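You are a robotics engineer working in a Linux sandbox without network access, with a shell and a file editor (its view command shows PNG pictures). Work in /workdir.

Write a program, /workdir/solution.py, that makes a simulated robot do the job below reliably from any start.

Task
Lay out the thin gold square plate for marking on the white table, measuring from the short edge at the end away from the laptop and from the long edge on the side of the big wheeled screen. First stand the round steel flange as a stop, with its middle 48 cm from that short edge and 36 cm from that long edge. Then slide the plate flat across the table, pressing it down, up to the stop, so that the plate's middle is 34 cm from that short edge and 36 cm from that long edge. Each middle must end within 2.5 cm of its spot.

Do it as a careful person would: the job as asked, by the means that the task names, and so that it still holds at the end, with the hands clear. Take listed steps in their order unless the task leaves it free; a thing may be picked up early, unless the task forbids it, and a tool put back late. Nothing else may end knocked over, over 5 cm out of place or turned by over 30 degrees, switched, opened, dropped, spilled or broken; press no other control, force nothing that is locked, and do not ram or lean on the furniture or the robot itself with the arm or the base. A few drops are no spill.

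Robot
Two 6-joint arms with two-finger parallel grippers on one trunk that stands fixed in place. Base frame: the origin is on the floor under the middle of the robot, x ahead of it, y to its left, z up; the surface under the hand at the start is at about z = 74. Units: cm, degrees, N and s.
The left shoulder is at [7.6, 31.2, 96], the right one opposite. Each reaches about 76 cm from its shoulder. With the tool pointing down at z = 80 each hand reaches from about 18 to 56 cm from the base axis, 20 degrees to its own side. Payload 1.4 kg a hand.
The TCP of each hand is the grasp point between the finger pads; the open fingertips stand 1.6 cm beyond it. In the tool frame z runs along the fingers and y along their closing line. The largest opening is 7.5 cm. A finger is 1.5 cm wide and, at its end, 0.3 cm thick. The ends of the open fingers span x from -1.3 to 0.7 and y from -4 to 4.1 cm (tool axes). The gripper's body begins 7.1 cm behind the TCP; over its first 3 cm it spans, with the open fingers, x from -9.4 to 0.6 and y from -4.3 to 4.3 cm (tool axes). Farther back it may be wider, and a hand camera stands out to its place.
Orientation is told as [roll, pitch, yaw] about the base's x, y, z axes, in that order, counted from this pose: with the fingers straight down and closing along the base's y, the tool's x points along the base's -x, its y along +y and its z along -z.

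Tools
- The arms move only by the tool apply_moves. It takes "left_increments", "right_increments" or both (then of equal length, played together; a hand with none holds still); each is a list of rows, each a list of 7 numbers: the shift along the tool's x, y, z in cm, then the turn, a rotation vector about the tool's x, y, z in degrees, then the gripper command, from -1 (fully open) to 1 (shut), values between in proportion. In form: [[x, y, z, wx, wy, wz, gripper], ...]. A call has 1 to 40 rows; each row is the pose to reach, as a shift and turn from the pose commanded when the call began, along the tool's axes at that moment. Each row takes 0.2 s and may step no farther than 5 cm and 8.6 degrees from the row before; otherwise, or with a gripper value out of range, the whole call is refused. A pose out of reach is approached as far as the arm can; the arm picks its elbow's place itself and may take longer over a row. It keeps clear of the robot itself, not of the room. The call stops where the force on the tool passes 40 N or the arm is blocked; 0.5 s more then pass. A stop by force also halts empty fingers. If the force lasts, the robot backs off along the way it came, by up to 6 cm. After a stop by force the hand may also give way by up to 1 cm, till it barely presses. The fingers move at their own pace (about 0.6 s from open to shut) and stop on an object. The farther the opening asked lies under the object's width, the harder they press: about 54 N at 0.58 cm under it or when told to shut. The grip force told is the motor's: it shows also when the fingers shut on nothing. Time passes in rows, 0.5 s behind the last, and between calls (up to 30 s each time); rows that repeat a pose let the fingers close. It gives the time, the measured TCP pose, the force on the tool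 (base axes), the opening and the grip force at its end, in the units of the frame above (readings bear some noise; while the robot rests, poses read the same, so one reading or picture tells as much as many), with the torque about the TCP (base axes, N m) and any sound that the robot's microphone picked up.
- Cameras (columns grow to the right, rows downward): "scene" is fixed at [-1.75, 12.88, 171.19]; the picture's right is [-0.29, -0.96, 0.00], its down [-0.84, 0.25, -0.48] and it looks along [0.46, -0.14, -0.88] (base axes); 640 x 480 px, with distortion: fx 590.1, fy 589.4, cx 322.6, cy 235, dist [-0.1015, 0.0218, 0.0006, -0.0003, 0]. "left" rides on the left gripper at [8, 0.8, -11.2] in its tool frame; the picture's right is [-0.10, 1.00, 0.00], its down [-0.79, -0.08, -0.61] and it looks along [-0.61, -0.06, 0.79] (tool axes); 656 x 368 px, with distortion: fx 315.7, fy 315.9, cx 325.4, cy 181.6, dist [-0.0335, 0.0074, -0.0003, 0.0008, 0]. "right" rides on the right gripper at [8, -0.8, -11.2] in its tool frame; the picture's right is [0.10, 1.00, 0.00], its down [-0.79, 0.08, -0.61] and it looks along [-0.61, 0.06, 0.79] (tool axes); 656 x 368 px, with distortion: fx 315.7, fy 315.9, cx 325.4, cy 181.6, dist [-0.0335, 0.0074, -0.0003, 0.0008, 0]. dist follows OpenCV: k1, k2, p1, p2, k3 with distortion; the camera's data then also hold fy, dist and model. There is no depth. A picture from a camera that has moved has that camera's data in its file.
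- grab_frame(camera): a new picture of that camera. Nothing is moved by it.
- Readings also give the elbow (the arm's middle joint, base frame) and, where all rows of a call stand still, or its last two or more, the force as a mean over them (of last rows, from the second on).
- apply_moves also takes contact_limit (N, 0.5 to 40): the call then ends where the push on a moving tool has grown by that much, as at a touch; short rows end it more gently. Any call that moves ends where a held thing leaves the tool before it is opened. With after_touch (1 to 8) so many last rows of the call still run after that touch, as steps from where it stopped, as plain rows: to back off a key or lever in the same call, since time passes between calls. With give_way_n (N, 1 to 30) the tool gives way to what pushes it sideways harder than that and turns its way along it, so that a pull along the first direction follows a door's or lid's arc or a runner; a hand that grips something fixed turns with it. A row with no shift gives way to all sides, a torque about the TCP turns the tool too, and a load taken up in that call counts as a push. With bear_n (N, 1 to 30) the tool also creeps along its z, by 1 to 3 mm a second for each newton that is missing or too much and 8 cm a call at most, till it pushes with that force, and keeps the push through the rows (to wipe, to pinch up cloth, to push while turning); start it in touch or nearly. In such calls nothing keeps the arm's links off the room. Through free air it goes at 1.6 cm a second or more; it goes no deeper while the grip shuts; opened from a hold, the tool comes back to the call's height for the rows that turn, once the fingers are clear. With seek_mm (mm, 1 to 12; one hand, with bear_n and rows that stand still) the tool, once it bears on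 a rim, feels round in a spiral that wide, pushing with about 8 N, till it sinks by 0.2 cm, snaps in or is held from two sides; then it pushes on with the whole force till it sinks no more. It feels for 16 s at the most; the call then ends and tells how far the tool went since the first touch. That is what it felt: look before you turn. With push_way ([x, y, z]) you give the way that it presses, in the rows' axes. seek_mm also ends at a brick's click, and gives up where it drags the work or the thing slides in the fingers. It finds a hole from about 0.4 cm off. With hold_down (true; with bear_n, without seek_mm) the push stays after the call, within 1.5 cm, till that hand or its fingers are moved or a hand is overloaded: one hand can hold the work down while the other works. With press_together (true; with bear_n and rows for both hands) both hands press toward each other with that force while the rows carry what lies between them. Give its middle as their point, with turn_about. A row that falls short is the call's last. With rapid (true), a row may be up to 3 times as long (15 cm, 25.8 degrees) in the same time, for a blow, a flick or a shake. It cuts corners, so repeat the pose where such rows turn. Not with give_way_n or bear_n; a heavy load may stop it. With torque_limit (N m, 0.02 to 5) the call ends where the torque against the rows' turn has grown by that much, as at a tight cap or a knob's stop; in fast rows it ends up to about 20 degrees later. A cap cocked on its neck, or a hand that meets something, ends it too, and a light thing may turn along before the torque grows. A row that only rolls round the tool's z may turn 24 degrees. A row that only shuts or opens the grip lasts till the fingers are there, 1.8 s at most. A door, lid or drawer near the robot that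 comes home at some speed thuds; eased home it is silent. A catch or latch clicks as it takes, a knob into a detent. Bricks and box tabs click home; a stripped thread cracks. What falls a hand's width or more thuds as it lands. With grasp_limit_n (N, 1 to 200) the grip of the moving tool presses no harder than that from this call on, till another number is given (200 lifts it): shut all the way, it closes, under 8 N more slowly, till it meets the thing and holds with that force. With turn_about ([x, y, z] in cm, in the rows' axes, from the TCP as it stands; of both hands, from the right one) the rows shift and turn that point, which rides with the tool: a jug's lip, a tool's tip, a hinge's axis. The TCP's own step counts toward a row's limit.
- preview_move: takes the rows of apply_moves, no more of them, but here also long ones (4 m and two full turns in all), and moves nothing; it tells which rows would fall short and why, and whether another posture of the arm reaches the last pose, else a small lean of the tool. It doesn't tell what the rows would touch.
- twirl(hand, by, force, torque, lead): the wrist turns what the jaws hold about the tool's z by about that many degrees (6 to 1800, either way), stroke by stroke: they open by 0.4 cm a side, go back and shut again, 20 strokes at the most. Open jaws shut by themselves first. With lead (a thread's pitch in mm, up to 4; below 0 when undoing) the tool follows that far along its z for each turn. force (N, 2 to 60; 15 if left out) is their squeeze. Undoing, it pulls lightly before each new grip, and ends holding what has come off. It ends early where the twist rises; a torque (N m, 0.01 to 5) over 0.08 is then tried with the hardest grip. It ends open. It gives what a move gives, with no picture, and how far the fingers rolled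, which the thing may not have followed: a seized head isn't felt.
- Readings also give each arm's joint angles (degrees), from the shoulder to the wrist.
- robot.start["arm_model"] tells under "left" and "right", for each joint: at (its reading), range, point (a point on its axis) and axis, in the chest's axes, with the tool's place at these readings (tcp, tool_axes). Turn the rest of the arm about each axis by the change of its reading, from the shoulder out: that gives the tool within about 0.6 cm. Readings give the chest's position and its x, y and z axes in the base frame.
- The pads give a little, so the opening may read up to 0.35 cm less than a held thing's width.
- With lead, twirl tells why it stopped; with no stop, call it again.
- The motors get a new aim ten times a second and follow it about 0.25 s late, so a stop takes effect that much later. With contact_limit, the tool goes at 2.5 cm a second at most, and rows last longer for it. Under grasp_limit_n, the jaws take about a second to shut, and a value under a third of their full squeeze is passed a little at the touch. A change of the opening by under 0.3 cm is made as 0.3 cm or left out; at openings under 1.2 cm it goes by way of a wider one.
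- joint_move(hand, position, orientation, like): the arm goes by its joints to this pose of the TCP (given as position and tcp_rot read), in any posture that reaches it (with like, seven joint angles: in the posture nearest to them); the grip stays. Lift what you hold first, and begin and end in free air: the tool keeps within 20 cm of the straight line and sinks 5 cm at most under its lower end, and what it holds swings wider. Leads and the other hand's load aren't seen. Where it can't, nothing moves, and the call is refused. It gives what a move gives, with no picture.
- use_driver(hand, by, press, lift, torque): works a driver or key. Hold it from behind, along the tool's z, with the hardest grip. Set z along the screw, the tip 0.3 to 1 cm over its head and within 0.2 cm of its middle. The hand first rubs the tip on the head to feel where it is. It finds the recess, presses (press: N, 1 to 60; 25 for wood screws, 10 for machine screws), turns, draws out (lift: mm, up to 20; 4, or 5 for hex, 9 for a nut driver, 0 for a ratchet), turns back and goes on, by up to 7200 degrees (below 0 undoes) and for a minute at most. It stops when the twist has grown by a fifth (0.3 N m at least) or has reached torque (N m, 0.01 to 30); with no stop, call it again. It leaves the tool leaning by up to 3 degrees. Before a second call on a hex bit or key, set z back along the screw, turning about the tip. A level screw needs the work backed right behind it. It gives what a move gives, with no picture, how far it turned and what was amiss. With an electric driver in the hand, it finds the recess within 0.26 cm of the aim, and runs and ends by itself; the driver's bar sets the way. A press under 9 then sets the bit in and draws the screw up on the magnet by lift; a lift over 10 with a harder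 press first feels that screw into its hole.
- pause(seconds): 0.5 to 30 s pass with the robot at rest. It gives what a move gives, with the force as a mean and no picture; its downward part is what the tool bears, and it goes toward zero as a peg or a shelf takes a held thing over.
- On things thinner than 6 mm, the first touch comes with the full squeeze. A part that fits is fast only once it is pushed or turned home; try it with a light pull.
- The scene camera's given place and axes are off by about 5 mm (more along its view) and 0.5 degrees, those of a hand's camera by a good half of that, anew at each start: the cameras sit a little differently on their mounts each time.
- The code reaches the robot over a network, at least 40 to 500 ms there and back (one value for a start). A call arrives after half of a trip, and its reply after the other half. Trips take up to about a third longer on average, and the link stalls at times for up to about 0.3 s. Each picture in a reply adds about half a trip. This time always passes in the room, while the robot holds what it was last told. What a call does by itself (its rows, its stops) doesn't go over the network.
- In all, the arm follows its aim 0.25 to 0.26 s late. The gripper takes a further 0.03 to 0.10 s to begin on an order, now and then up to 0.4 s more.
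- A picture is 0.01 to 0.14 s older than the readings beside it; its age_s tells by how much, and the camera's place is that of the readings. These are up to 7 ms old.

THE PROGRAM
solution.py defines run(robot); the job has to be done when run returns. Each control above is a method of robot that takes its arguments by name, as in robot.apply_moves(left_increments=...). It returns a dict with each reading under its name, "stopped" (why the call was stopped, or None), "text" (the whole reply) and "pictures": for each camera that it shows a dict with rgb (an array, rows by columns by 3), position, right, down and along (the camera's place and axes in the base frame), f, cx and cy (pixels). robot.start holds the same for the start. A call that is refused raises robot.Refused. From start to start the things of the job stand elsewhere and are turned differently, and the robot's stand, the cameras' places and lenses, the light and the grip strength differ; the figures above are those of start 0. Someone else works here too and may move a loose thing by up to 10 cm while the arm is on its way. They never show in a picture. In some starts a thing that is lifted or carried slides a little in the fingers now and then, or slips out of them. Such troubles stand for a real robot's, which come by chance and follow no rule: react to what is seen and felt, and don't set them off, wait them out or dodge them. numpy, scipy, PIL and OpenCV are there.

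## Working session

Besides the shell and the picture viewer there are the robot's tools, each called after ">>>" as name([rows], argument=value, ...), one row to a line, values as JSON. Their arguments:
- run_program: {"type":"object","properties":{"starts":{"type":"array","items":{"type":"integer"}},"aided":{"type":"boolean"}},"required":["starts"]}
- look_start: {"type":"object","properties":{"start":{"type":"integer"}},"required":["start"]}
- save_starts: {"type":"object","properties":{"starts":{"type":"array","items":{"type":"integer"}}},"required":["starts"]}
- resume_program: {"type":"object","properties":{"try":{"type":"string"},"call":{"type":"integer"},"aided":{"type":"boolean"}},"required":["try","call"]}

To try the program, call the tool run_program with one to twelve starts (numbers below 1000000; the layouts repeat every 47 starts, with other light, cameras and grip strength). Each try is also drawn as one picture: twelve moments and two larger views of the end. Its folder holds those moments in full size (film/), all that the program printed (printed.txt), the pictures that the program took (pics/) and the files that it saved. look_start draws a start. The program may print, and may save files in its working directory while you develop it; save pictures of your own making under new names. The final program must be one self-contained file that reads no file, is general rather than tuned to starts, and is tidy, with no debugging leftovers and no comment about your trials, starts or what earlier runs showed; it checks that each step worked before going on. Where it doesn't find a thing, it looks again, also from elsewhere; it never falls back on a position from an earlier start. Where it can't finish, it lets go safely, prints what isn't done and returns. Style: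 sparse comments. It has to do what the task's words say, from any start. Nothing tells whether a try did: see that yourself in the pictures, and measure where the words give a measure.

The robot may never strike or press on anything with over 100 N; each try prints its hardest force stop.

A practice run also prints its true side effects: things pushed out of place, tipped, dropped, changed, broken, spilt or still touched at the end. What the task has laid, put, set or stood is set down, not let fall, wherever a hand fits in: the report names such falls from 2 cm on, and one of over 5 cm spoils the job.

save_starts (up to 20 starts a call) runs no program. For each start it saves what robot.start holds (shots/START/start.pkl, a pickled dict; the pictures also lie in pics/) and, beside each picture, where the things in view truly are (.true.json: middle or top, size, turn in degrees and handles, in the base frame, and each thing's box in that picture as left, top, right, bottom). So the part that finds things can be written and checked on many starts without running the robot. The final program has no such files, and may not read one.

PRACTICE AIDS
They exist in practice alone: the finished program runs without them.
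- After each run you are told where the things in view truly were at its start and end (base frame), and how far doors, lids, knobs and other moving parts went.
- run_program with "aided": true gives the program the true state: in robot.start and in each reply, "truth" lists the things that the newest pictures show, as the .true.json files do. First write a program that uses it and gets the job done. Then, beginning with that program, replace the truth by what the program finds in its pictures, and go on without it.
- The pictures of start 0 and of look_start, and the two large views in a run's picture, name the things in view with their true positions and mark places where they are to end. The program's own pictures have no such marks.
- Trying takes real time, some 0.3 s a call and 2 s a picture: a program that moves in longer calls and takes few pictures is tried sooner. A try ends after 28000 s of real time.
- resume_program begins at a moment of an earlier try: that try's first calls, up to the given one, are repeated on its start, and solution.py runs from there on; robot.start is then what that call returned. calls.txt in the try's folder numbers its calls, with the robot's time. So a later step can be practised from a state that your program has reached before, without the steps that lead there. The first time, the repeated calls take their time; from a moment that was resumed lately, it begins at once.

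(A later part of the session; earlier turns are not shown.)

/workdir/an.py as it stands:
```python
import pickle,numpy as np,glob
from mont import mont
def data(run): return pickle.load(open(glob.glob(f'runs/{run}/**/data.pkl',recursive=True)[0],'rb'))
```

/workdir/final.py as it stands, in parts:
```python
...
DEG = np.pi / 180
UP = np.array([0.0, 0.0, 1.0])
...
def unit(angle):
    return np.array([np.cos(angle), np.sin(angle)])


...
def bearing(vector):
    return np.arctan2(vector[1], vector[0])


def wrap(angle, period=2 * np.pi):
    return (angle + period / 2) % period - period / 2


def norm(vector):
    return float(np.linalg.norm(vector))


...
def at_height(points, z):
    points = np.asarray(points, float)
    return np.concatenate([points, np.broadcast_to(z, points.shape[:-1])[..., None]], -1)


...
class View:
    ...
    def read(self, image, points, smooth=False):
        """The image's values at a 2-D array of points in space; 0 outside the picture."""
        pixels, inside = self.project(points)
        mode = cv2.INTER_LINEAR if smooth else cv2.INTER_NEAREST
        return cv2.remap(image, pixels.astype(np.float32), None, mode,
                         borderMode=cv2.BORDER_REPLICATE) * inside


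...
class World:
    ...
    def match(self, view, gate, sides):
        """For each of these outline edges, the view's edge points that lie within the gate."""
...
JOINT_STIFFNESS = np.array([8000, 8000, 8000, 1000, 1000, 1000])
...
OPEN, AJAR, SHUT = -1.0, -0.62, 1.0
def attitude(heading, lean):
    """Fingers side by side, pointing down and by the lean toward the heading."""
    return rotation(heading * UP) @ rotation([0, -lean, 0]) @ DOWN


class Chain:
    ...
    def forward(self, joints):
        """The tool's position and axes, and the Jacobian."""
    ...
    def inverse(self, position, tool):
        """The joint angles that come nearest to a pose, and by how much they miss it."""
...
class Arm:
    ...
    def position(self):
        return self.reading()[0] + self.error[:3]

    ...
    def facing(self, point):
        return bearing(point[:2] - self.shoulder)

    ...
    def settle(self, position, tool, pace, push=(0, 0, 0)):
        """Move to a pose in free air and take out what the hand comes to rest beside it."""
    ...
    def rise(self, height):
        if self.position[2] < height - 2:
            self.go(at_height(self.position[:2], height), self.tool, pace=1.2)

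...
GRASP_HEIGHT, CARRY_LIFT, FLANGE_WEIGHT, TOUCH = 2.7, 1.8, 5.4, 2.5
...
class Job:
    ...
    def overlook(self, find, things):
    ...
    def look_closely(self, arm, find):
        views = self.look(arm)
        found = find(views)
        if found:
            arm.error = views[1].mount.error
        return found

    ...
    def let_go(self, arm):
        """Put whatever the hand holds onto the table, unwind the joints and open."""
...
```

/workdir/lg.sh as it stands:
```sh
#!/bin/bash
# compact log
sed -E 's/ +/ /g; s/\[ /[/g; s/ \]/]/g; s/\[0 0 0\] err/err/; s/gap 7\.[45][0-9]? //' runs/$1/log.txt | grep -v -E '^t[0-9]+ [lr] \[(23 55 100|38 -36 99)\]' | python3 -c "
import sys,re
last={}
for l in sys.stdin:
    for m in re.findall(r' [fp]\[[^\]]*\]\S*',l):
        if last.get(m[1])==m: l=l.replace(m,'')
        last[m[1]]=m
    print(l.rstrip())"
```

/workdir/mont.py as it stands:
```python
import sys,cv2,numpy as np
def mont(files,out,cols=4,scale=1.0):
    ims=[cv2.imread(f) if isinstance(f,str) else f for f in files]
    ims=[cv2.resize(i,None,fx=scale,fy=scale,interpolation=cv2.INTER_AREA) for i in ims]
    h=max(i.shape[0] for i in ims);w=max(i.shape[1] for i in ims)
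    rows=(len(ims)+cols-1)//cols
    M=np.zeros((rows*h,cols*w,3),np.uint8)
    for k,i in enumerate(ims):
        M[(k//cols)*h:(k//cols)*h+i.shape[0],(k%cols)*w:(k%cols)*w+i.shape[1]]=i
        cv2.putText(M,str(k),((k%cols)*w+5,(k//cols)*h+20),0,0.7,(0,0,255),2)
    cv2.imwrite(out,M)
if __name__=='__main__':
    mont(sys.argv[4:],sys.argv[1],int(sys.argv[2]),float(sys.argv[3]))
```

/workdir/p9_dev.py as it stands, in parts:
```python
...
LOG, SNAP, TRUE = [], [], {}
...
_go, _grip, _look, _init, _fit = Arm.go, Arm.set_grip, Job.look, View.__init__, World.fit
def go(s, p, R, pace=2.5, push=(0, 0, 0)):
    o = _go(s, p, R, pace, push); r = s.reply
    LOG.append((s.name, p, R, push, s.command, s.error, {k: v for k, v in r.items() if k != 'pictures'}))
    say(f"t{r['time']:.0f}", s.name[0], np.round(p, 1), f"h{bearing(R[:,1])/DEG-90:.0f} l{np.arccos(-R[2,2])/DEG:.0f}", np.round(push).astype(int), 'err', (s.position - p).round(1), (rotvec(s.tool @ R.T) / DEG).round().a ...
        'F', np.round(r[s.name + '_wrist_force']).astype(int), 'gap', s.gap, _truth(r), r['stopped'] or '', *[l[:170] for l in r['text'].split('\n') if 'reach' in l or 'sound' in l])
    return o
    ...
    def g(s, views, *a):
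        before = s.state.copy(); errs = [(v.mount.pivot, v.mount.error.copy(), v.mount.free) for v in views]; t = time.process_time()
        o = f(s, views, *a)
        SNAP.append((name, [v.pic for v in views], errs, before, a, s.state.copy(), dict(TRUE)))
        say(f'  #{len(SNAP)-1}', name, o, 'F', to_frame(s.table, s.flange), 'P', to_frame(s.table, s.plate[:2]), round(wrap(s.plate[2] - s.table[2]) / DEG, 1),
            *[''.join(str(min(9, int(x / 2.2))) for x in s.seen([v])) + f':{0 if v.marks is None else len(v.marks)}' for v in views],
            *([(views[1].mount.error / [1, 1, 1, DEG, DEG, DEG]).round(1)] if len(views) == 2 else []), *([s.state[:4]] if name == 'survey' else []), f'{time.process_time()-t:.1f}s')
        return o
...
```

View /workdir/v/m1.png

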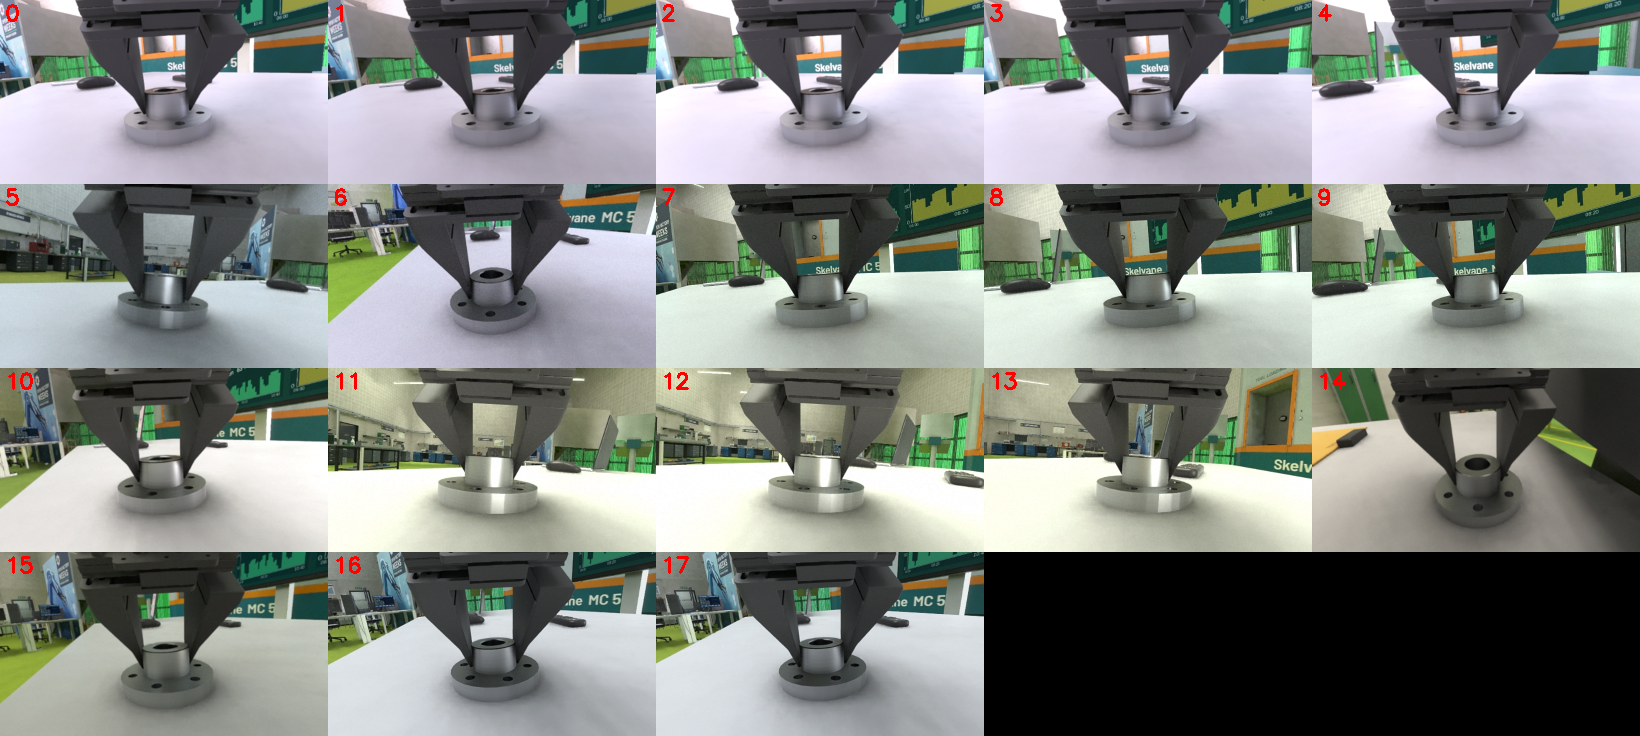

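```bash
cd /workdir && cat > t8.py <<'E'
from final import *
from an import data
import sys,glob
np.set_printoptions(suppress=True,precision=1,linewidth=200)
for d in sorted(sum((glob.glob(f'runs/{a}_*') for a in sys.argv[1:]),[])):
    LOG,SNAP,st=data(d[5:]);o=[]
    for i,(n,p,R,push,cmd,err,r) in enumerate(LOG):
        if push[2]>3 and LOG[i-1][3][2]<=0:
            h=unit(bearing(R[:,1])-np.pi/2);ahead=(p-LOG[i-1][1])[:2]@h;k=i;res='held'
            while LOG[k][3][2]>3:
                if LOG[k][6][n+'_finger_gap']<3: res=f'LOST@{k-i}'
                k+=1
            o.append(f"{n[0]} l{np.arccos(-R[2,2])/DEG:.0f} a{ahead:+.1f} z{p[2]-LOG[i-1][1][2]:+.1f} g{r[n+'_gripper_force']:.0f} {res}")
    print(d[5:],' | '.join(o))
E
python3 t8.py 010 011; grep -h "stopped in" runs/011_start0/log.txt | head -1 | cut -c140-
```

```text
010_start0 l l42 a+0.4 z+2.2 g54 held | r l45 a+0.3 z+3.0 g54 held
010_start10 l l30 a+0.4 z+2.6 g54 held
010_start21 l l50 a+0.7 z+2.7 g58 held | r l47 a+0.5 z+3.4 g58 held
010_start78 l l28 a+0.7 z+2.8 g56 LOST@1 | l l28 a+0.7 z+2.8 g56 held
011_start0 l l43 a-0.5 z+1.7 g41 LOST@0 | l l43 a-0.4 z+1.7 g54 LOST@1 | l l43 a-0.5 z+1.7 g42 LOST@0 | l l43 a-0.4 z+1.7 g54 LOST@1 | l l43 a-0.5 z+1.7 g54 held
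011_start10 l l32 a-0.7 z+2.0 g54 held
011_start2 l l38 a-0.3 z+1.9 g39 LOST@0 | l l38 a-0.5 z+1.9 g50 held
011_start21 r l50 a-0.5 z+1.3 g58 held
011_start22 l l25 a-0.1 z+2.4 g60 held
011_start36 l l40 a+0.3 z+2.1 g56 held
011_start39 l l50 a-0.3 z+1.6 g57 LOST@1 | l l50 a-0.3 z+1.6 g58 LOST@1 | l l50 a-0.3 z+1.5 g58 held
011_start44 l l43 a-0.4 z+1.8 g60 LOST@1 | r l50 a+0.4 z+1.8 g60 LOST@1 | r l50 a-0.1 z+1.9 g60 held | r l50 a-0.2 z+1.7 g60 held
opped in row 12 (left hand): the held thing left the tool; the commanded pose is now the measured one
```

```bash
cd /workdir && cat > x1.py <<'E'
def _run(robot):
    job=Job(robot);w=job.world;job.overlook(w.survey,'x');job.scene.free=False;arm=job.arms[0]
    F=lambda:np.array(TRUE['steel flange']['centre'])
    off=w.flange-F()[:2];home=w.flange.copy();h=arm.facing(home);z0=F()[2]
    arm.go(at_height(home-4*unit(h),w.z+8),attitude(h,32*DEG));job.look_closely(arm,w.find_flange)
    for lean in (28,45):
      out=[]
      for a in (-.5,1.5,0,1,.5,2):
        f=F()[:2]+off;R=attitude(h,lean*DEG);arm.grip=AJAR;t=f+a*unit(h)
        arm.settle(at_height(t,w.z+5.5),R,1.2);arm.go(at_height(t,w.z+2.7),R,.6,-TOUCH*UP);_grip(arm,SHUT)
        held=arm.position;act=(held[:2]-f)@unit(h);g=[arm.gap];res='ok';side=at_height(unit(h-np.pi/2),0.)
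        base=at_height(home+act*unit(h),held[2]);rel=[]
        for k,p in enumerate((held,base+12*side,base,base+12*side,base)):
            if not arm.go(p+1.8*UP,R,.7 if k==0 else 1.2,5.4*UP) or arm.gap<3: res=f'LOST{k}';break
            rel.append(F()[2]-z0-(arm.position[2]-held[2]));tilt=TRUE['steel flange']['tilt']
        out.append(f"a{act:+.1f} z{held[2]-w.z:.1f} g{g[0]:.2f} {res} "+(f"{rel[0]:.1f}>{rel[-1]:.1f} t{tilt:.0f}" if rel else ''))
        job.let_go(arm);arm.rise(w.z+7)
      print(lean,' | '.join(sorted(out,key=lambda s:float(s[1:5]))))
E
cat final.py p9_dev.py x1.py > solution.py
```

```text
(no output)
```

>>> run_program(starts=[0,2,39,10], aided=true)

```text
start 0: the program ran to its end; ended at 327 s after 132 calls; force stops 0; side effects: none; picture: runs/012_start0/film.png
truly, at the start (base frame, cm): steel flange middle [56.1, 19.3, 75.6], turned -59.0 degrees; window table top [91.1, 12.1, 74.0], turned -165.0 degrees; build plate middle [34.2, -7.8, 74.7], turned -165.0 degrees
truly, at the end (base frame, cm): steel flange middle [55.2, 19.1, 75.6], turned -89.0 degrees; window table top [91.1, 12.1, 74.0], turned -165.0 degrees; build plate middle [34.2, -7.8, 74.7], turned -165.0 degrees; remote control middle [85.6, 2.8, 74.8], turned -86.0 degrees; computer mouse middle [94.6, 29.5, 75.8], turned -166.0 degrees
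28 a-0.9 z3.0 g3.85 ok -0.2>-0.2 t1 | a-0.4 z3.1 g3.87 ok -0.1>-0.4 t1 | a+0.1 z3.1 g3.84 LOST1 -0.1>-0.1 t1 | a+0.4 z3.0 g3.84 ok -0.1>-0.6 t3 | a+0.9 z3.1 g3.81 LOST1 -0.1>-0.1 t0 | a+2.7 z3.1 g0.00 LOST0 
45 a-1.0 z2.6 g3.88 LOST1 -0.2>-0.2 t1 | a-0.0 z2.6 g3.85 ok -0.2>-0.5 t1 | a-0.0 z2.6 g3.84 ok -0.1>-0.6 t1 | a+0.6 z2.6 g3.84 ok -0.2>-0.2 t1 | a+1.1 z2.6 g3.76 ok -0.2>-0.3 t2 | a+1.4 z2.6 g3.70 ok -0.1>-0.6 t3

start 2: the program ran to its end; ended at 235 s after 106 calls; force stops 0; side effects: none; picture: runs/012_start2/film.png
truly, at the start (base frame, cm): steel flange middle [57.1, 26.4, 74.8], turned -168.0 degrees; window table top [91.2, 12.2, 73.1], turned -171.0 degrees; build plate middle [32.6, -2.0, 73.9], turned -171.0 degrees
truly, at the end (base frame, cm): steel flange middle [56.8, 17.8, 74.8], turned -166.0 degrees; window table top [91.2, 12.2, 73.1], turned -171.0 degrees; build plate middle [32.6, -2.0, 73.9], turned -171.0 degrees; remote control middle [84.8, 3.6, 74.0], turned -92.0 degrees; computer mouse middle [96.4, 29.3, 75.0], turned -172.0 degrees
28 a-0.9 z3.1 g3.86 LOST1 -0.2>-0.2 t1 | a-0.5 z3.1 g3.90 ok -0.1>-0.3 t2 | a-0.1 z3.1 g3.92 LOST1 -0.2>-0.2 t1 | a+0.6 z3.1 g3.76 ok -0.2>-0.2 t1 | a+2.3 z3.2 g0.00 LOST0  | a+2.3 z3.1 g0.00 LOST0 
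45 a-0.8 z2.7 g3.96 LOST2 -0.3>-3.5 t0 | a-0.3 z2.8 g3.94 ok -0.2>-0.2 t1 | a+0.0 z2.7 g3.88 LOST1 -0.2>-0.2 t0 | a+0.6 z2.7 g3.78 LOST0  | a+1.3 z2.8 g3.58 LOST0  | a+2.0 z2.8 g3.32 LOST3 -0.3>-0.4 t3

start 39: the program ran to its end; ended at 307 s after 129 calls; force stops 0; side effects: none; picture: runs/012_start39/film.png
truly, at the start (base frame, cm): steel flange middle [54.4, 18.2, 75.1], turned 41.0 degrees; window table top [95.9, 12.6, 73.4], turned -164.0 degrees; build plate middle [32.1, -0.4, 74.2], turned -49.0 degrees
truly, at the end (base frame, cm): steel flange middle [51.2, 8.4, 75.1], turned 76.0 degrees; window table top [95.9, 12.6, 73.4], turned -164.0 degrees; build plate middle [32.1, -0.4, 74.2], turned -49.0 degrees; remote control middle [90.6, 3.2, 74.3], turned -85.0 degrees
28 a-1.1 z2.9 g3.94 LOST1 -0.2>-0.2 t1 | a-0.6 z2.9 g3.97 LOST2 -0.2>-0.1 t1 | a-0.0 z2.8 g3.94 ok -0.1>-0.6 t1 | a+0.4 z2.9 g3.95 ok -0.2>-0.1 t0 | a+0.9 z2.9 g3.78 LOST3 -0.2>-0.4 t9 | a+1.4 z2.8 g3.70 LOST3 -0.2>-0.2 t0
45 a-0.9 z2.7 g3.97 ok -0.2>-0.1 t1 | a-0.5 z2.6 g3.90 ok -0.2>-0.6 t1 | a-0.0 z2.6 g3.84 ok -0.2>-1.0 t1 | a+0.6 z2.5 g3.82 ok -0.2>-0.2 t1 | a+1.0 z2.6 g3.81 LOST1 -0.2>-0.2 t1 | a+1.5 z2.5 g3.70 LOST3 -0.2>-0.5 t3

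start 10: the program ran to its end; ended at 309 s after 146 calls; force stops 0; side effects: none; picture: runs/012_start10/film.png
truly, at the start (base frame, cm): steel flange middle [46.8, 37.3, 76.4], turned 62.0 degrees; window table top [91.0, 26.7, 74.7], turned -160.0 degrees; build plate middle [29.8, 6.7, 75.5], turned 141.0 degrees
truly, at the end (base frame, cm): steel flange middle [46.3, 37.0, 76.4], turned 75.0 degrees; window table top [91.0, 26.7, 74.7], turned -160.0 degrees; build plate middle [29.8, 6.7, 75.5], turned 141.0 degrees; remote control middle [86.2, 17.1, 75.6], turned -81.0 degrees
28 a-1.0 z2.9 g3.92 ok -0.2>-0.2 t1 | a-0.6 z2.9 g3.90 ok -0.2>-0.1 t0 | a-0.0 z3.0 g3.88 ok -0.2>-0.1 t0 | a+0.5 z2.9 g3.85 ok -0.2>-0.2 t0 | a+1.0 z3.0 g3.78 ok -0.1>-0.1 t0 | a+2.7 z3.0 g0.00 LOST0 
45 a-0.7 z2.7 g3.92 ok -0.1>-0.2 t1 | a-0.3 z2.7 g3.94 ok -0.2>-0.2 t1 | a+0.2 z2.7 g3.95 ok -0.2>-0.1 t1 | a+0.6 z2.7 g3.94 ok -0.2>-0.2 t1 | a+1.3 z2.7 g3.80 ok -0.2>-0.2 t1 | a+1.7 z2.7 g3.66 ok -0.2>-0.2 t1
```

```bash
cd /workdir
cat > sm.py <<'E'
from final import *
from an import data
import sys,glob,re
for d in sorted(sum((glob.glob(f'runs/{a}_*') for a in sys.argv[1:]),[])):
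    o=[];prev='';L=open(d+'/log.txt').read().split('\n')
    for l in L:
        m=re.match(r'\s+#\d+ (\w+) (\w+) F \[(.*?)\] P \[(.*?)\] (\S+)',l)
        if m:
            F=np.array(m[3].split(),float);P=np.array(m[4].split(),float);three=len(re.findall(r'\d{8}:',l))==3
            if m[2]!='True': o.append('!'+m[1][-5:]+'3'*three)
            elif m[1]=='find_flange' and three: o.append('F(%.1f,%.1f)'%tuple(F-[48,36]))
            elif m[1]=='find_plate' and not three: o.append(('' if '-13' in prev else '>')+'%.1f'%P[0]+('/%.0f'%float(m[5]) if abs(float(m[5]))>2 else ''))
        else:
            if 'left the tool' in l: o.append('slip')
            elif 'stopped' in l: o.append('STOP')
            if 'reach' in l: o.append('REACH')
            if 'sound' in l: o.append('SOUND')
            if 'grip 1.0' in l: o.append('g'+prev.split()[1]+('' if abs(float(l.split()[2])-3.85)<.2 else l.split()[2]))
        prev=l
    print(d[5:],*o)
E
python3 sm.py 011
```

```text
011_start0 gl slip F(-3.0,20.4) gl slip F(-3.2,18.2) gl slip F(-4.0,18.5) gl slip F(-2.8,10.5) gl F(0.5,-0.8) >17.5 21.7 28.5 33.2 34.2 34.2 34.2 34.4 F(0.5,-0.8)
011_start10 gl F(-0.1,0.1) >12.6/-58 17.8/-50 22.9/-39 28.1/-28 23.0/-27 26.7/-24 22.3/-22 25.1/-21 F(-0.1,0.1) >25.1/-21 28.1/-17 23.9/-16 26.7/-14 21.7/-11 22.6/-11 28.1/-3 32.4 33.5 34.0 F(-0.1,0.1)
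011_start2 gl slip F(-1.9,23.6) gl F(-0.4,-0.3) >18.4 F(-0.4,-0.3) >18.5 21.0 26.8 30.2 32.1 33.6 F(-0.3,-0.3)
011_start21 F(-13.9,24.2) gr F(-0.4,-0.2) >17.7 21.6 28.0 32.4 33.5 F(-0.4,-0.2)
011_start22 F(-8.4,29.8) gl F(-0.8,-0.3) 17.8 21.0 26.2 29.5 31.9 33.2 F(-0.8,-0.3)
011_start36 gl F(0.7,-0.0) >15.9/-53 19.9/-48 24.2/-38 28.8/-27 24.4/-27 27.0/-24 22.5/-22 23.9/-22 28.0/-16 23.6/-12 26.4/-9 30.1/-4 33.4 34.7 F(0.7,-0.0)
011_start39 gl slip F(-5.8,13.0) gl slip F(-4.6,10.8) gl F(-0.1,0.4) >14.2/114 17.6/118 21.6/126 24.8/132 27.7/139 22.1/146 26.8/150 21.9/156 24.2/157 28.4/164 22.6/168 27.6/169 22.0/172 26.6/172 29.6/177 F(-0.1,0.4) >29.6/177 31.2/178 32.8/179 33.9/180 F(-0.1,0.3)
011_start44 gl slip F(-8.0,20.6) gr slip F(-6.4,15.3) gr F(-0.1,1.3) gr F(0.0,0.9) >17.8 19.8 F(0.0,0.9) >19.8 19.8 F(0.0,0.8) >19.8 21.6 F(0.0,0.8) >21.6 24.2 F(0.0,0.9) >24.2 26.2 31.3 32.8 32.9 34.2 F(0.2,0.9)
```

```bash
cd /workdir && ./lg.sh 011_start44 | grep -A100 -m1 -B3 -e '-13\]' | grep -v -E 'find_flange|:[0-9] .*:[0-9] .*:[0-9]' | sed -E 's/find_plate True F \[[^]]*\]//' | head -24; echo; ./lg.sh 011_start36 | grep -A100 -m1 -B3 -e '-13\]' | sed -E 's/find_plate True F \[[^]]*\]//' | head -24
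```

```text
t174 r [40.1 -12.8 80.2] h24 l15 err [-0.8 -0.2 -0.3] [-1 2 1] F [-3 -2 1]
 #13  P [17.82 34.24] 0.0 99098935:0 09097603:0 [0.1 -0.7 0.3 -1.1 0.7 -5.3] 0.1s
t178 r [40.1 -12.8 75.7] h24 l15 err [-0.3 -0.2 0.6] [0 1 0] F [0 -1 6]
t180 r [40.1 -12.8 75.7] h24 l15 [0 0 -13] err [-0.4 -0.2 0.4] [0 1 0] F [-1 0 18]
t185 r [44.9 -11.3 75.7] h24 l15 [4 1 -13] err [-2.7 -1.3 0.3] [-2 6 0] F [-9 -3 18] p[41.3 -11.2 74.7]-167/0
 #14  P [19.82 34.43] 0.0 99097945:0 00046602:0 [-0.1 -0.5 0.6 -1.5 0.8 -5.] 0.1s
t189 r [42.2 -12.5 76.] h24 l8 err [-0.2 0.1 0.2] [0 0 0] F [-3 -2 0]
t191 r [42. -12.5 82.1] h24 l8 err [-0.2 -0.1 -0.2] [0 1 0] F [0 0 -2]
t201 r [42.1 -12.1 80.2] h24 l15 err [-0.5 -0.1 -0.3] [0 1 1] F [1 0 1]
 #17  P [19.83 34.44] 0.0 99099935:0 09097603:0 [0.1 -0.7 0.3 -1.1 0.7 -5.3] 0.1s
t206 r [42.1 -12.1 75.7] h24 l15 err [-0.2 -0.2 0.6] [0 0 0] F [-1 -1 6]
t208 r [42.1 -12.1 75.7] h24 l15 [0 0 -13] err [-0.3 -0.2 0.4] [0 1 0] F [-1 -1 18]
t212 r [46.2 -10.9 75.7] h24 l15 [4 1 -13] err [-3.8 -1.6 0.2] [-3 9 0] F [-10 -4 20]
 #18  P [19.82 34.43] 0.0 99095944:0 00016600:0 [0.3 -0.7 0.3 -1.4 0.3 -4.6] 0.1s
t217 r [42.4 -12.5 75.9] h24 l5 err [-0.3 0.1 0.2] [0 0 0] F [1 1 1]
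t219 r [42.1 -12.3 82.1] h24 l5 err [-0.2 -0.1 -0.4] [0 1 0] F [0 1 -3]
t229 r [42.1 -12.1 80.2] h24 l15 err [-0.8 -0.3 -0.3] [-1 1 1] F [-4 -3 1]
 #21  P [19.84 34.44] 0.0 99098935:0 09094500:0 [0.2 -0.7 0.3 -1.1 0.7 -5.3] 0.1s
t234 r [42.1 -12.1 75.7] h24 l15 err [-0.3 -0.2 0.5] [0 0 0] F [-2 -1 5]
t236 r [42.1 -12.1 75.7] h24 l15 [0 0 -13] err [-0.4 -0.3 0.3] [0 1 0] F [1 0 16]
t240 r [46.2 -10.9 75.7] h24 l15 [4 1 -13] err [-2.4 -1.1 0.3] [-2 6 0] F [-8 -4 18] p[43. -10.6 74.7]-167/0
 #22  P [21.58 34.65] 0.4 99096945:0 01056602:0 [-0. -0.5 0.6 -1.4 0.8 -5.] 0.1s
t244 r [43.9 -12. 76.] h24 l9 err [-0.2 0.1 0.3] [0 0 0] F [0 0 0]
t246 r [43.7 -11.8 82.1] h24 l9 err [-0.3 -0.1 -0.2] [0 1 0] F [0 0 -3]

t50 l [32.3 3.9 80.6] h-84 l15 err [-0.4 0.4 -0.2] [1 1 0] F [-2 2 1]
 #4  P [15.91 44.14] -53.3 99095753:0 95008852:0 [0.3 0.5 -0.3 0.5 0.3 -1.5] 0.1s
t52 l [32.3 3.9 76.1] h-84 l15 err [-0.1 0.1 0.7] [0 0 0] F [-2 2 8]
t54 l [32.3 3.9 76.1] h-84 l15 [0 0 -13] err [-0.2 0.2 0.6] [0 0 0] F [0 0 19]
t58 l [37.3 2.5 76.1] h-73 l15 [4 -1 -13] err [0. 0.2 0.6] [0 0 0] F [-7 3 16] p[37.4 3.5 75.7]150/0
 #5  P [19.95 41.43] -47.7 99095743:0 54007742:0 [0.2 0.3 -0.1 0.3 0.4 -1.6] 0.0s
t61 l [42.4 1. 76.1] h-61 l15 [4 -1 -13] err [0.3 -0.4 0.6] [-1 -1 -1] F [-6 3 16] p[42.3 1.6 75.7]160/0
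 #6  P [24.24 37.89] -37.9 99095852:0 79008743:0 [0.2 0.4 -0.1 0.3 0.4 -1.8] 0.0s
t64 l [47.3 0.1 76.1] h-50 l15 [4 -1 -13] err [0.7 -0.6 0.6] [-1 -1 0] F [-6 2 14] p[47.4 0.4 75.7]171/0
 #7  P [28.82 35.05] -27.3 99093762:0 09007742:0 [0.2 0.3 -0.1 0.3 0.4 -1.5] 0.1s
t70 l [41.6 -1.8 76.1] h-37 l15 [-4 -1 -13] err [0.9 -0.6 0.6] [-2 -2 0] F [6 0 12] p[43.3 -1.7 75.7]171/0
 #8  P [24.35 34.39] -26.8 99092761:0 09007623:0 [0.8 0.7 -0.2 0.6 -0.3 -0.9] 0.1s
t74 l [45.3 0.2 76.1] h-27 l15 [3 2 -13] err [0.4 -0.4 0.5] [0 -1 -1] F [-5 -2 15] p[45.3 0.4 75.7]174/0
 #9  P [26.97 35.68] -24.5 99093862:0 07007503:0 [0.1 0.3 -0.1 0.3 0.6 -1.8] 0.0s
t79 l [39.5 -1.7 76.1] h-14 l15 [-4 -1 -13] err [0.8 -0.4 0.6] [-1 -2 -1] F [6 0 12] p[41.1 -1.2 75.7]176/0
 #10  P [22.46 35.47] -22.0 99092752:0 07005503:0 [0.7 0.8 -0.1 0.7 -0. -1.1] 0.0s
t83 l [42.4 -0.9 76.1] h-8 l15 [4 1 -13] err [0.3 0. 0.6] [0 -1 0] F [-7 2 15] p[42.4 -0.4 75.7]177/0
 #11  P [23.94 35.78] -21.6 99092852:0 04005502:0 [0.1 0.4 -0.1 0.4 0.8 -1.9] 0.1s
t86 l [47. 0.2 76.1] h3 l15 [4 1 -13] err [-0. 0.1 0.5] [0 0 -1] F [-4 0 14] p[46.1 0.7 75.7]-178/0
 #12  P [27.99 35.66] -16.5 99091952:0 05005502:0 [0. 0.4 -0.1 0.2 1. -1.7] 0.1s
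t92 l [41.2 -1.6 76.1] h16 l15 [-4 -1 -13] err [0.7 0.1 0.6] [0 -2 -1] F [7 -1 14] p[41.8 -0.6 75.7]-174/0
 #13  P [23.58 35.76] -12.3 99093752:0 06095702:0 [0.7 0.8 -0.1 0.5 0.3 -1.2] 0.1s
t97 l [46.2 -0.5 76.1] h27 l15 [4 1 -13] err [-0.8 -0.3 0.5] [-1 2 -1] F [-10 4 15] p[44.6 -0.3 75.7]-170/0
 #14  P [26.42 35.13] -8.6 99092762:0 09096602:0 [0.1 0.4 -0.1 -0.1 1.2 -1.8] 0.1s
```

```bash
cd /workdir && cat > t9.py <<'E'
from final import *
from an import data
import sys,glob
np.set_printoptions(suppress=True,precision=1,linewidth=200)
for d in sys.argv[1:]:
    LOG,SNAP,st=data(d);yaw=None;print(d)
    for i,(n,p,R,push,cmd,err,r) in enumerate(LOG):
        T={t['name']:t for t in r['truth']}
        if push[2]>-8 or 'build plate' not in T: yaw=None;continue
        y=T['build plate']['yaw'];c0=np.array(T['build plate']['centre'][:2])
        c=Chain(st['arm_model'][n],np.array(st['chest position']));q=np.radians(r[n+'_joint angles'])[c.used];qc=c.inverse(*cmd)[0]
        if yaw is not None and norm(c0-pc)>2:
            h=bearing(R[:,1])-np.pi/2;J=c.forward(q)[2];tau=(qc-q)*JOINT_STIFFNESS;W=np.linalg.solve(J.T,tau);wt=1/np.sqrt(JOINT_STIFFNESS)
            F3=np.linalg.lstsq(J[:3].T*wt[:,None],tau*wt,rcond=None)[0];dr=unit(bearing(push))
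            print(f"  dir{wrap(bearing(push)-h)/DEG:5.0f} rate {wrap((y-yaw)*DEG)/DEG/norm(c0-pc):4.1f} tq_read {100*np.dot(r[n+'_wrist_torque'][:2],unit(h)):4.0f} tq_defl {W[3:5]@unit(h):4.0f} drag6 {W[:2]@dr:.1f} drag3 {F3[:2]@dr:.1f} N {-F3[2]:.0f} tz {W[5]:.0f}")
        yaw,pc=y,c0
E
python3 t9.py 011_start36 011_start39 011_start44 | head -40
```

```text
011_start36
  dir   57 rate  1.0 tq_read   -3 tq_defl  -56 drag6 8.7 drag3 5.3 N 17 tz 9
  dir   45 rate  1.9 tq_read    1 tq_defl  -91 drag6 13.0 drag3 4.9 N 16 tz 7
  dir   39 rate  2.1 tq_read    9 tq_defl  -29 drag6 8.5 drag3 4.1 N 15 tz 9
  dir -125 rate  0.0 tq_read    5 tq_defl   25 drag6 5.2 drag3 4.9 N 13 tz 14
  dir   58 rate  1.0 tq_read   11 tq_defl  -14 drag6 5.7 drag3 4.5 N 15 tz 14
  dir -147 rate  0.4 tq_read   -2 tq_defl   -2 drag6 5.3 drag3 4.7 N 13 tz 26
  dir   10 rate  1.3 tq_read   -3 tq_defl  -83 drag6 1.4 drag3 4.8 N 16 tz 8
  dir -178 rate  0.9 tq_read   51 tq_defl  107 drag6 2.7 drag3 4.8 N 14 tz 44
  dir  -13 rate  1.4 tq_read  -24 tq_defl   96 drag6 7.5 drag3 5.6 N 16 tz 15
  dir  -15 rate  1.1 tq_read  -14 tq_defl -190 drag6 0.3 drag3 5.0 N 16 tz -2
  dir  -18 rate  1.3 tq_read  -15 tq_defl  766 drag6 20.9 drag3 5.3 N 16 tz 192
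011_start39
  dir  -25 rate  1.0 tq_read    8 tq_defl  -35 drag6 7.9 drag3 5.5 N 15 tz 9
  dir  -35 rate  1.4 tq_read   22 tq_defl  -36 drag6 7.5 drag3 4.4 N 14 tz 10
  dir  -45 rate  1.8 tq_read   14 tq_defl   -5 drag6 8.2 drag3 4.4 N 14 tz 22
  dir  -55 rate  1.5 tq_read   10 tq_defl   29 drag6 7.3 drag3 4.4 N 14 tz 31
  dir  151 rate  1.3 tq_read   34 tq_defl  -53 drag6 10.8 drag3 4.2 N 12 tz 16
  dir  -39 rate  1.0 tq_read    7 tq_defl   37 drag6 6.5 drag3 5.7 N 16 tz 14
  dir  125 rate  1.0 tq_read    3 tq_defl  -58 drag6 6.8 drag3 3.8 N 12 tz 9
  dir  -67 rate  0.4 tq_read    6 tq_defl  122 drag6 10.1 drag3 5.2 N 15 tz 22
  dir  -74 rate  1.8 tq_read   15 tq_defl  154 drag6 11.3 drag3 4.6 N 14 tz 25
  dir   97 rate  0.7 tq_read  -17 tq_defl  -90 drag6 7.3 drag3 3.6 N 12 tz 3
  dir  -96 rate  0.2 tq_read   28 tq_defl  -24 drag6 3.5 drag3 4.4 N 14 tz 14
  dir   75 rate  0.5 tq_read   24 tq_defl -155 drag6 9.6 drag3 3.8 N 12 tz -2
  dir -114 rate  0.0 tq_read  -18 tq_defl  162 drag6 11.1 drag3 4.5 N 14 tz 24
  dir -130 rate  1.6 tq_read   -2 tq_defl    6 drag6 3.9 drag3 4.0 N 14 tz 14
011_start44
  dir   -8 rate  0.0 tq_read  -24 tq_defl   21 drag6 7.4 drag3 7.5 N 19 tz -3
  dir  -10 rate  0.0 tq_read    2 tq_defl   15 drag6 7.8 drag3 5.5 N 16 tz -8
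```

```bash
cd /workdir && cat > q1.py <<'E'
import numpy as np
from scipy.optimize import minimize
C=np.array([[1,1],[1,-1],[-1,-1],[-1,1]])*10.
def loads(c,tot):
    n=tot/4*(1+C@c/100);s=np.array([1,-1,1,-1.]);k=n.argmin()
    return n-s*s[k]*n[k] if n[k]<0 else n
def perp(p): return np.c_[-p[:,1],p[:,0]]
def rate(mid,line,N,split,w=3.0,mf=.6,mt=.3,W=2.5):
    f=np.array(mid)+np.outer([4,-4],[np.cos(line),np.sin(line)]);nf=N*np.array([split,1-split]);nc=loads(nf@f/(N+W),N+W)
    vh=np.array([1,0])+np.radians(w)*perp(f)
    def D(x):
        return mt*nc@np.sqrt(((x[:2]+x[2]/10*perp(C))**2).sum(1)+1e-5)+mf*nf@np.sqrt(((x[:2]+x[2]/10*perp(f)-vh)**2).sum(1)+1e-5)
    x=minimize(D,[1,0,.2]).x;return np.degrees(x[2]/10)/np.hypot(*x[:2])
for N in (13,7):
  for mid in ((0,0),(0,-5),(5,0),(-5,0),(5,-5),(-5,-5)):
    print(N,mid,' | '.join(' '.join(f'{rate(mid,np.radians(l),N,s,4):4.1f}' for s in (0,.2,.5,.8,1)) for l in (0,45,90,135)))
E
python3 q1.py
```

```text
13 (0, 0)  0.1  1.7  2.7  1.7  0.1 |  0.3  2.1  2.2  0.9 -0.2 |  0.4  2.3  1.5  0.4 -0.4 |  0.3  2.1  2.2  0.9 -0.2
13 (0, -5)  0.6  2.2  3.4  2.2  0.6 |  0.8  2.9  2.7  1.3  0.3 |  0.9  3.2  2.1  0.9  0.1 |  0.8  2.9  2.7  1.3  0.3
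13 (5, 0)  0.0  1.4  3.0  2.5  0.7 |  0.3  2.1  2.9  1.8  0.3 |  0.5  2.6  2.0  0.8 -0.2 |  0.7  2.9  2.1  0.7 -0.2
13 (-5, 0)  0.7  2.5  3.0  1.4  0.0 |  0.7  2.9  2.1  0.7 -0.2 |  0.5  2.6  2.0  0.8 -0.2 |  0.3  2.1  2.9  1.8  0.3
13 (5, -5)  0.5  2.0  3.8  3.5  1.3 |  0.8  2.9  3.7  2.0  0.7 |  1.2  3.8  2.6  1.1  0.3 |  1.5  3.9  2.9  1.2  0.2
13 (-5, -5)  1.3  3.5  3.8  2.0  0.5 |  1.5  3.9  2.9  1.2  0.2 |  1.2  3.8  2.6  1.1  0.3 |  0.8  2.9  3.7  2.0  0.7
7 (0, 0)  0.2  1.5  2.2  1.5  0.2 |  0.5  2.1  1.8  0.7 -0.3 |  0.6  2.1  1.1  0.1 -0.6 |  0.5  2.1  1.8  0.7 -0.3
7 (0, -5)  0.9  2.2  3.1  2.2  0.9 |  1.3  2.9  2.5  1.3  0.4 |  1.5  3.2  1.9  0.8  0.2 |  1.3  2.9  2.5  1.3  0.4
7 (5, 0)  0.0  1.3  2.5  2.3  1.0 |  0.5  2.0  2.5  1.6  0.4 |  0.8  2.5  1.6  0.6 -0.3 |  1.0  2.7  1.7  0.5 -0.4
7 (-5, 0)  1.0  2.3  2.5  1.3  0.0 |  1.0  2.7  1.7  0.5 -0.4 |  0.8  2.5  1.6  0.6 -0.3 |  0.5  2.0  2.5  1.6  0.4
7 (5, -5)  0.8  2.0  3.5  3.2  1.7 |  1.3  2.9  3.3  2.0  1.0 |  1.8  3.7  2.3  1.1  0.4 |  2.0  3.9  2.6  1.2  0.4
7 (-5, -5)  1.7  3.2  3.5  2.0  0.8 |  2.0  3.9  2.6  1.2  0.4 |  1.8  3.7  2.3  1.1  0.4 |  1.3  2.9  3.3  2.0  1.0
```

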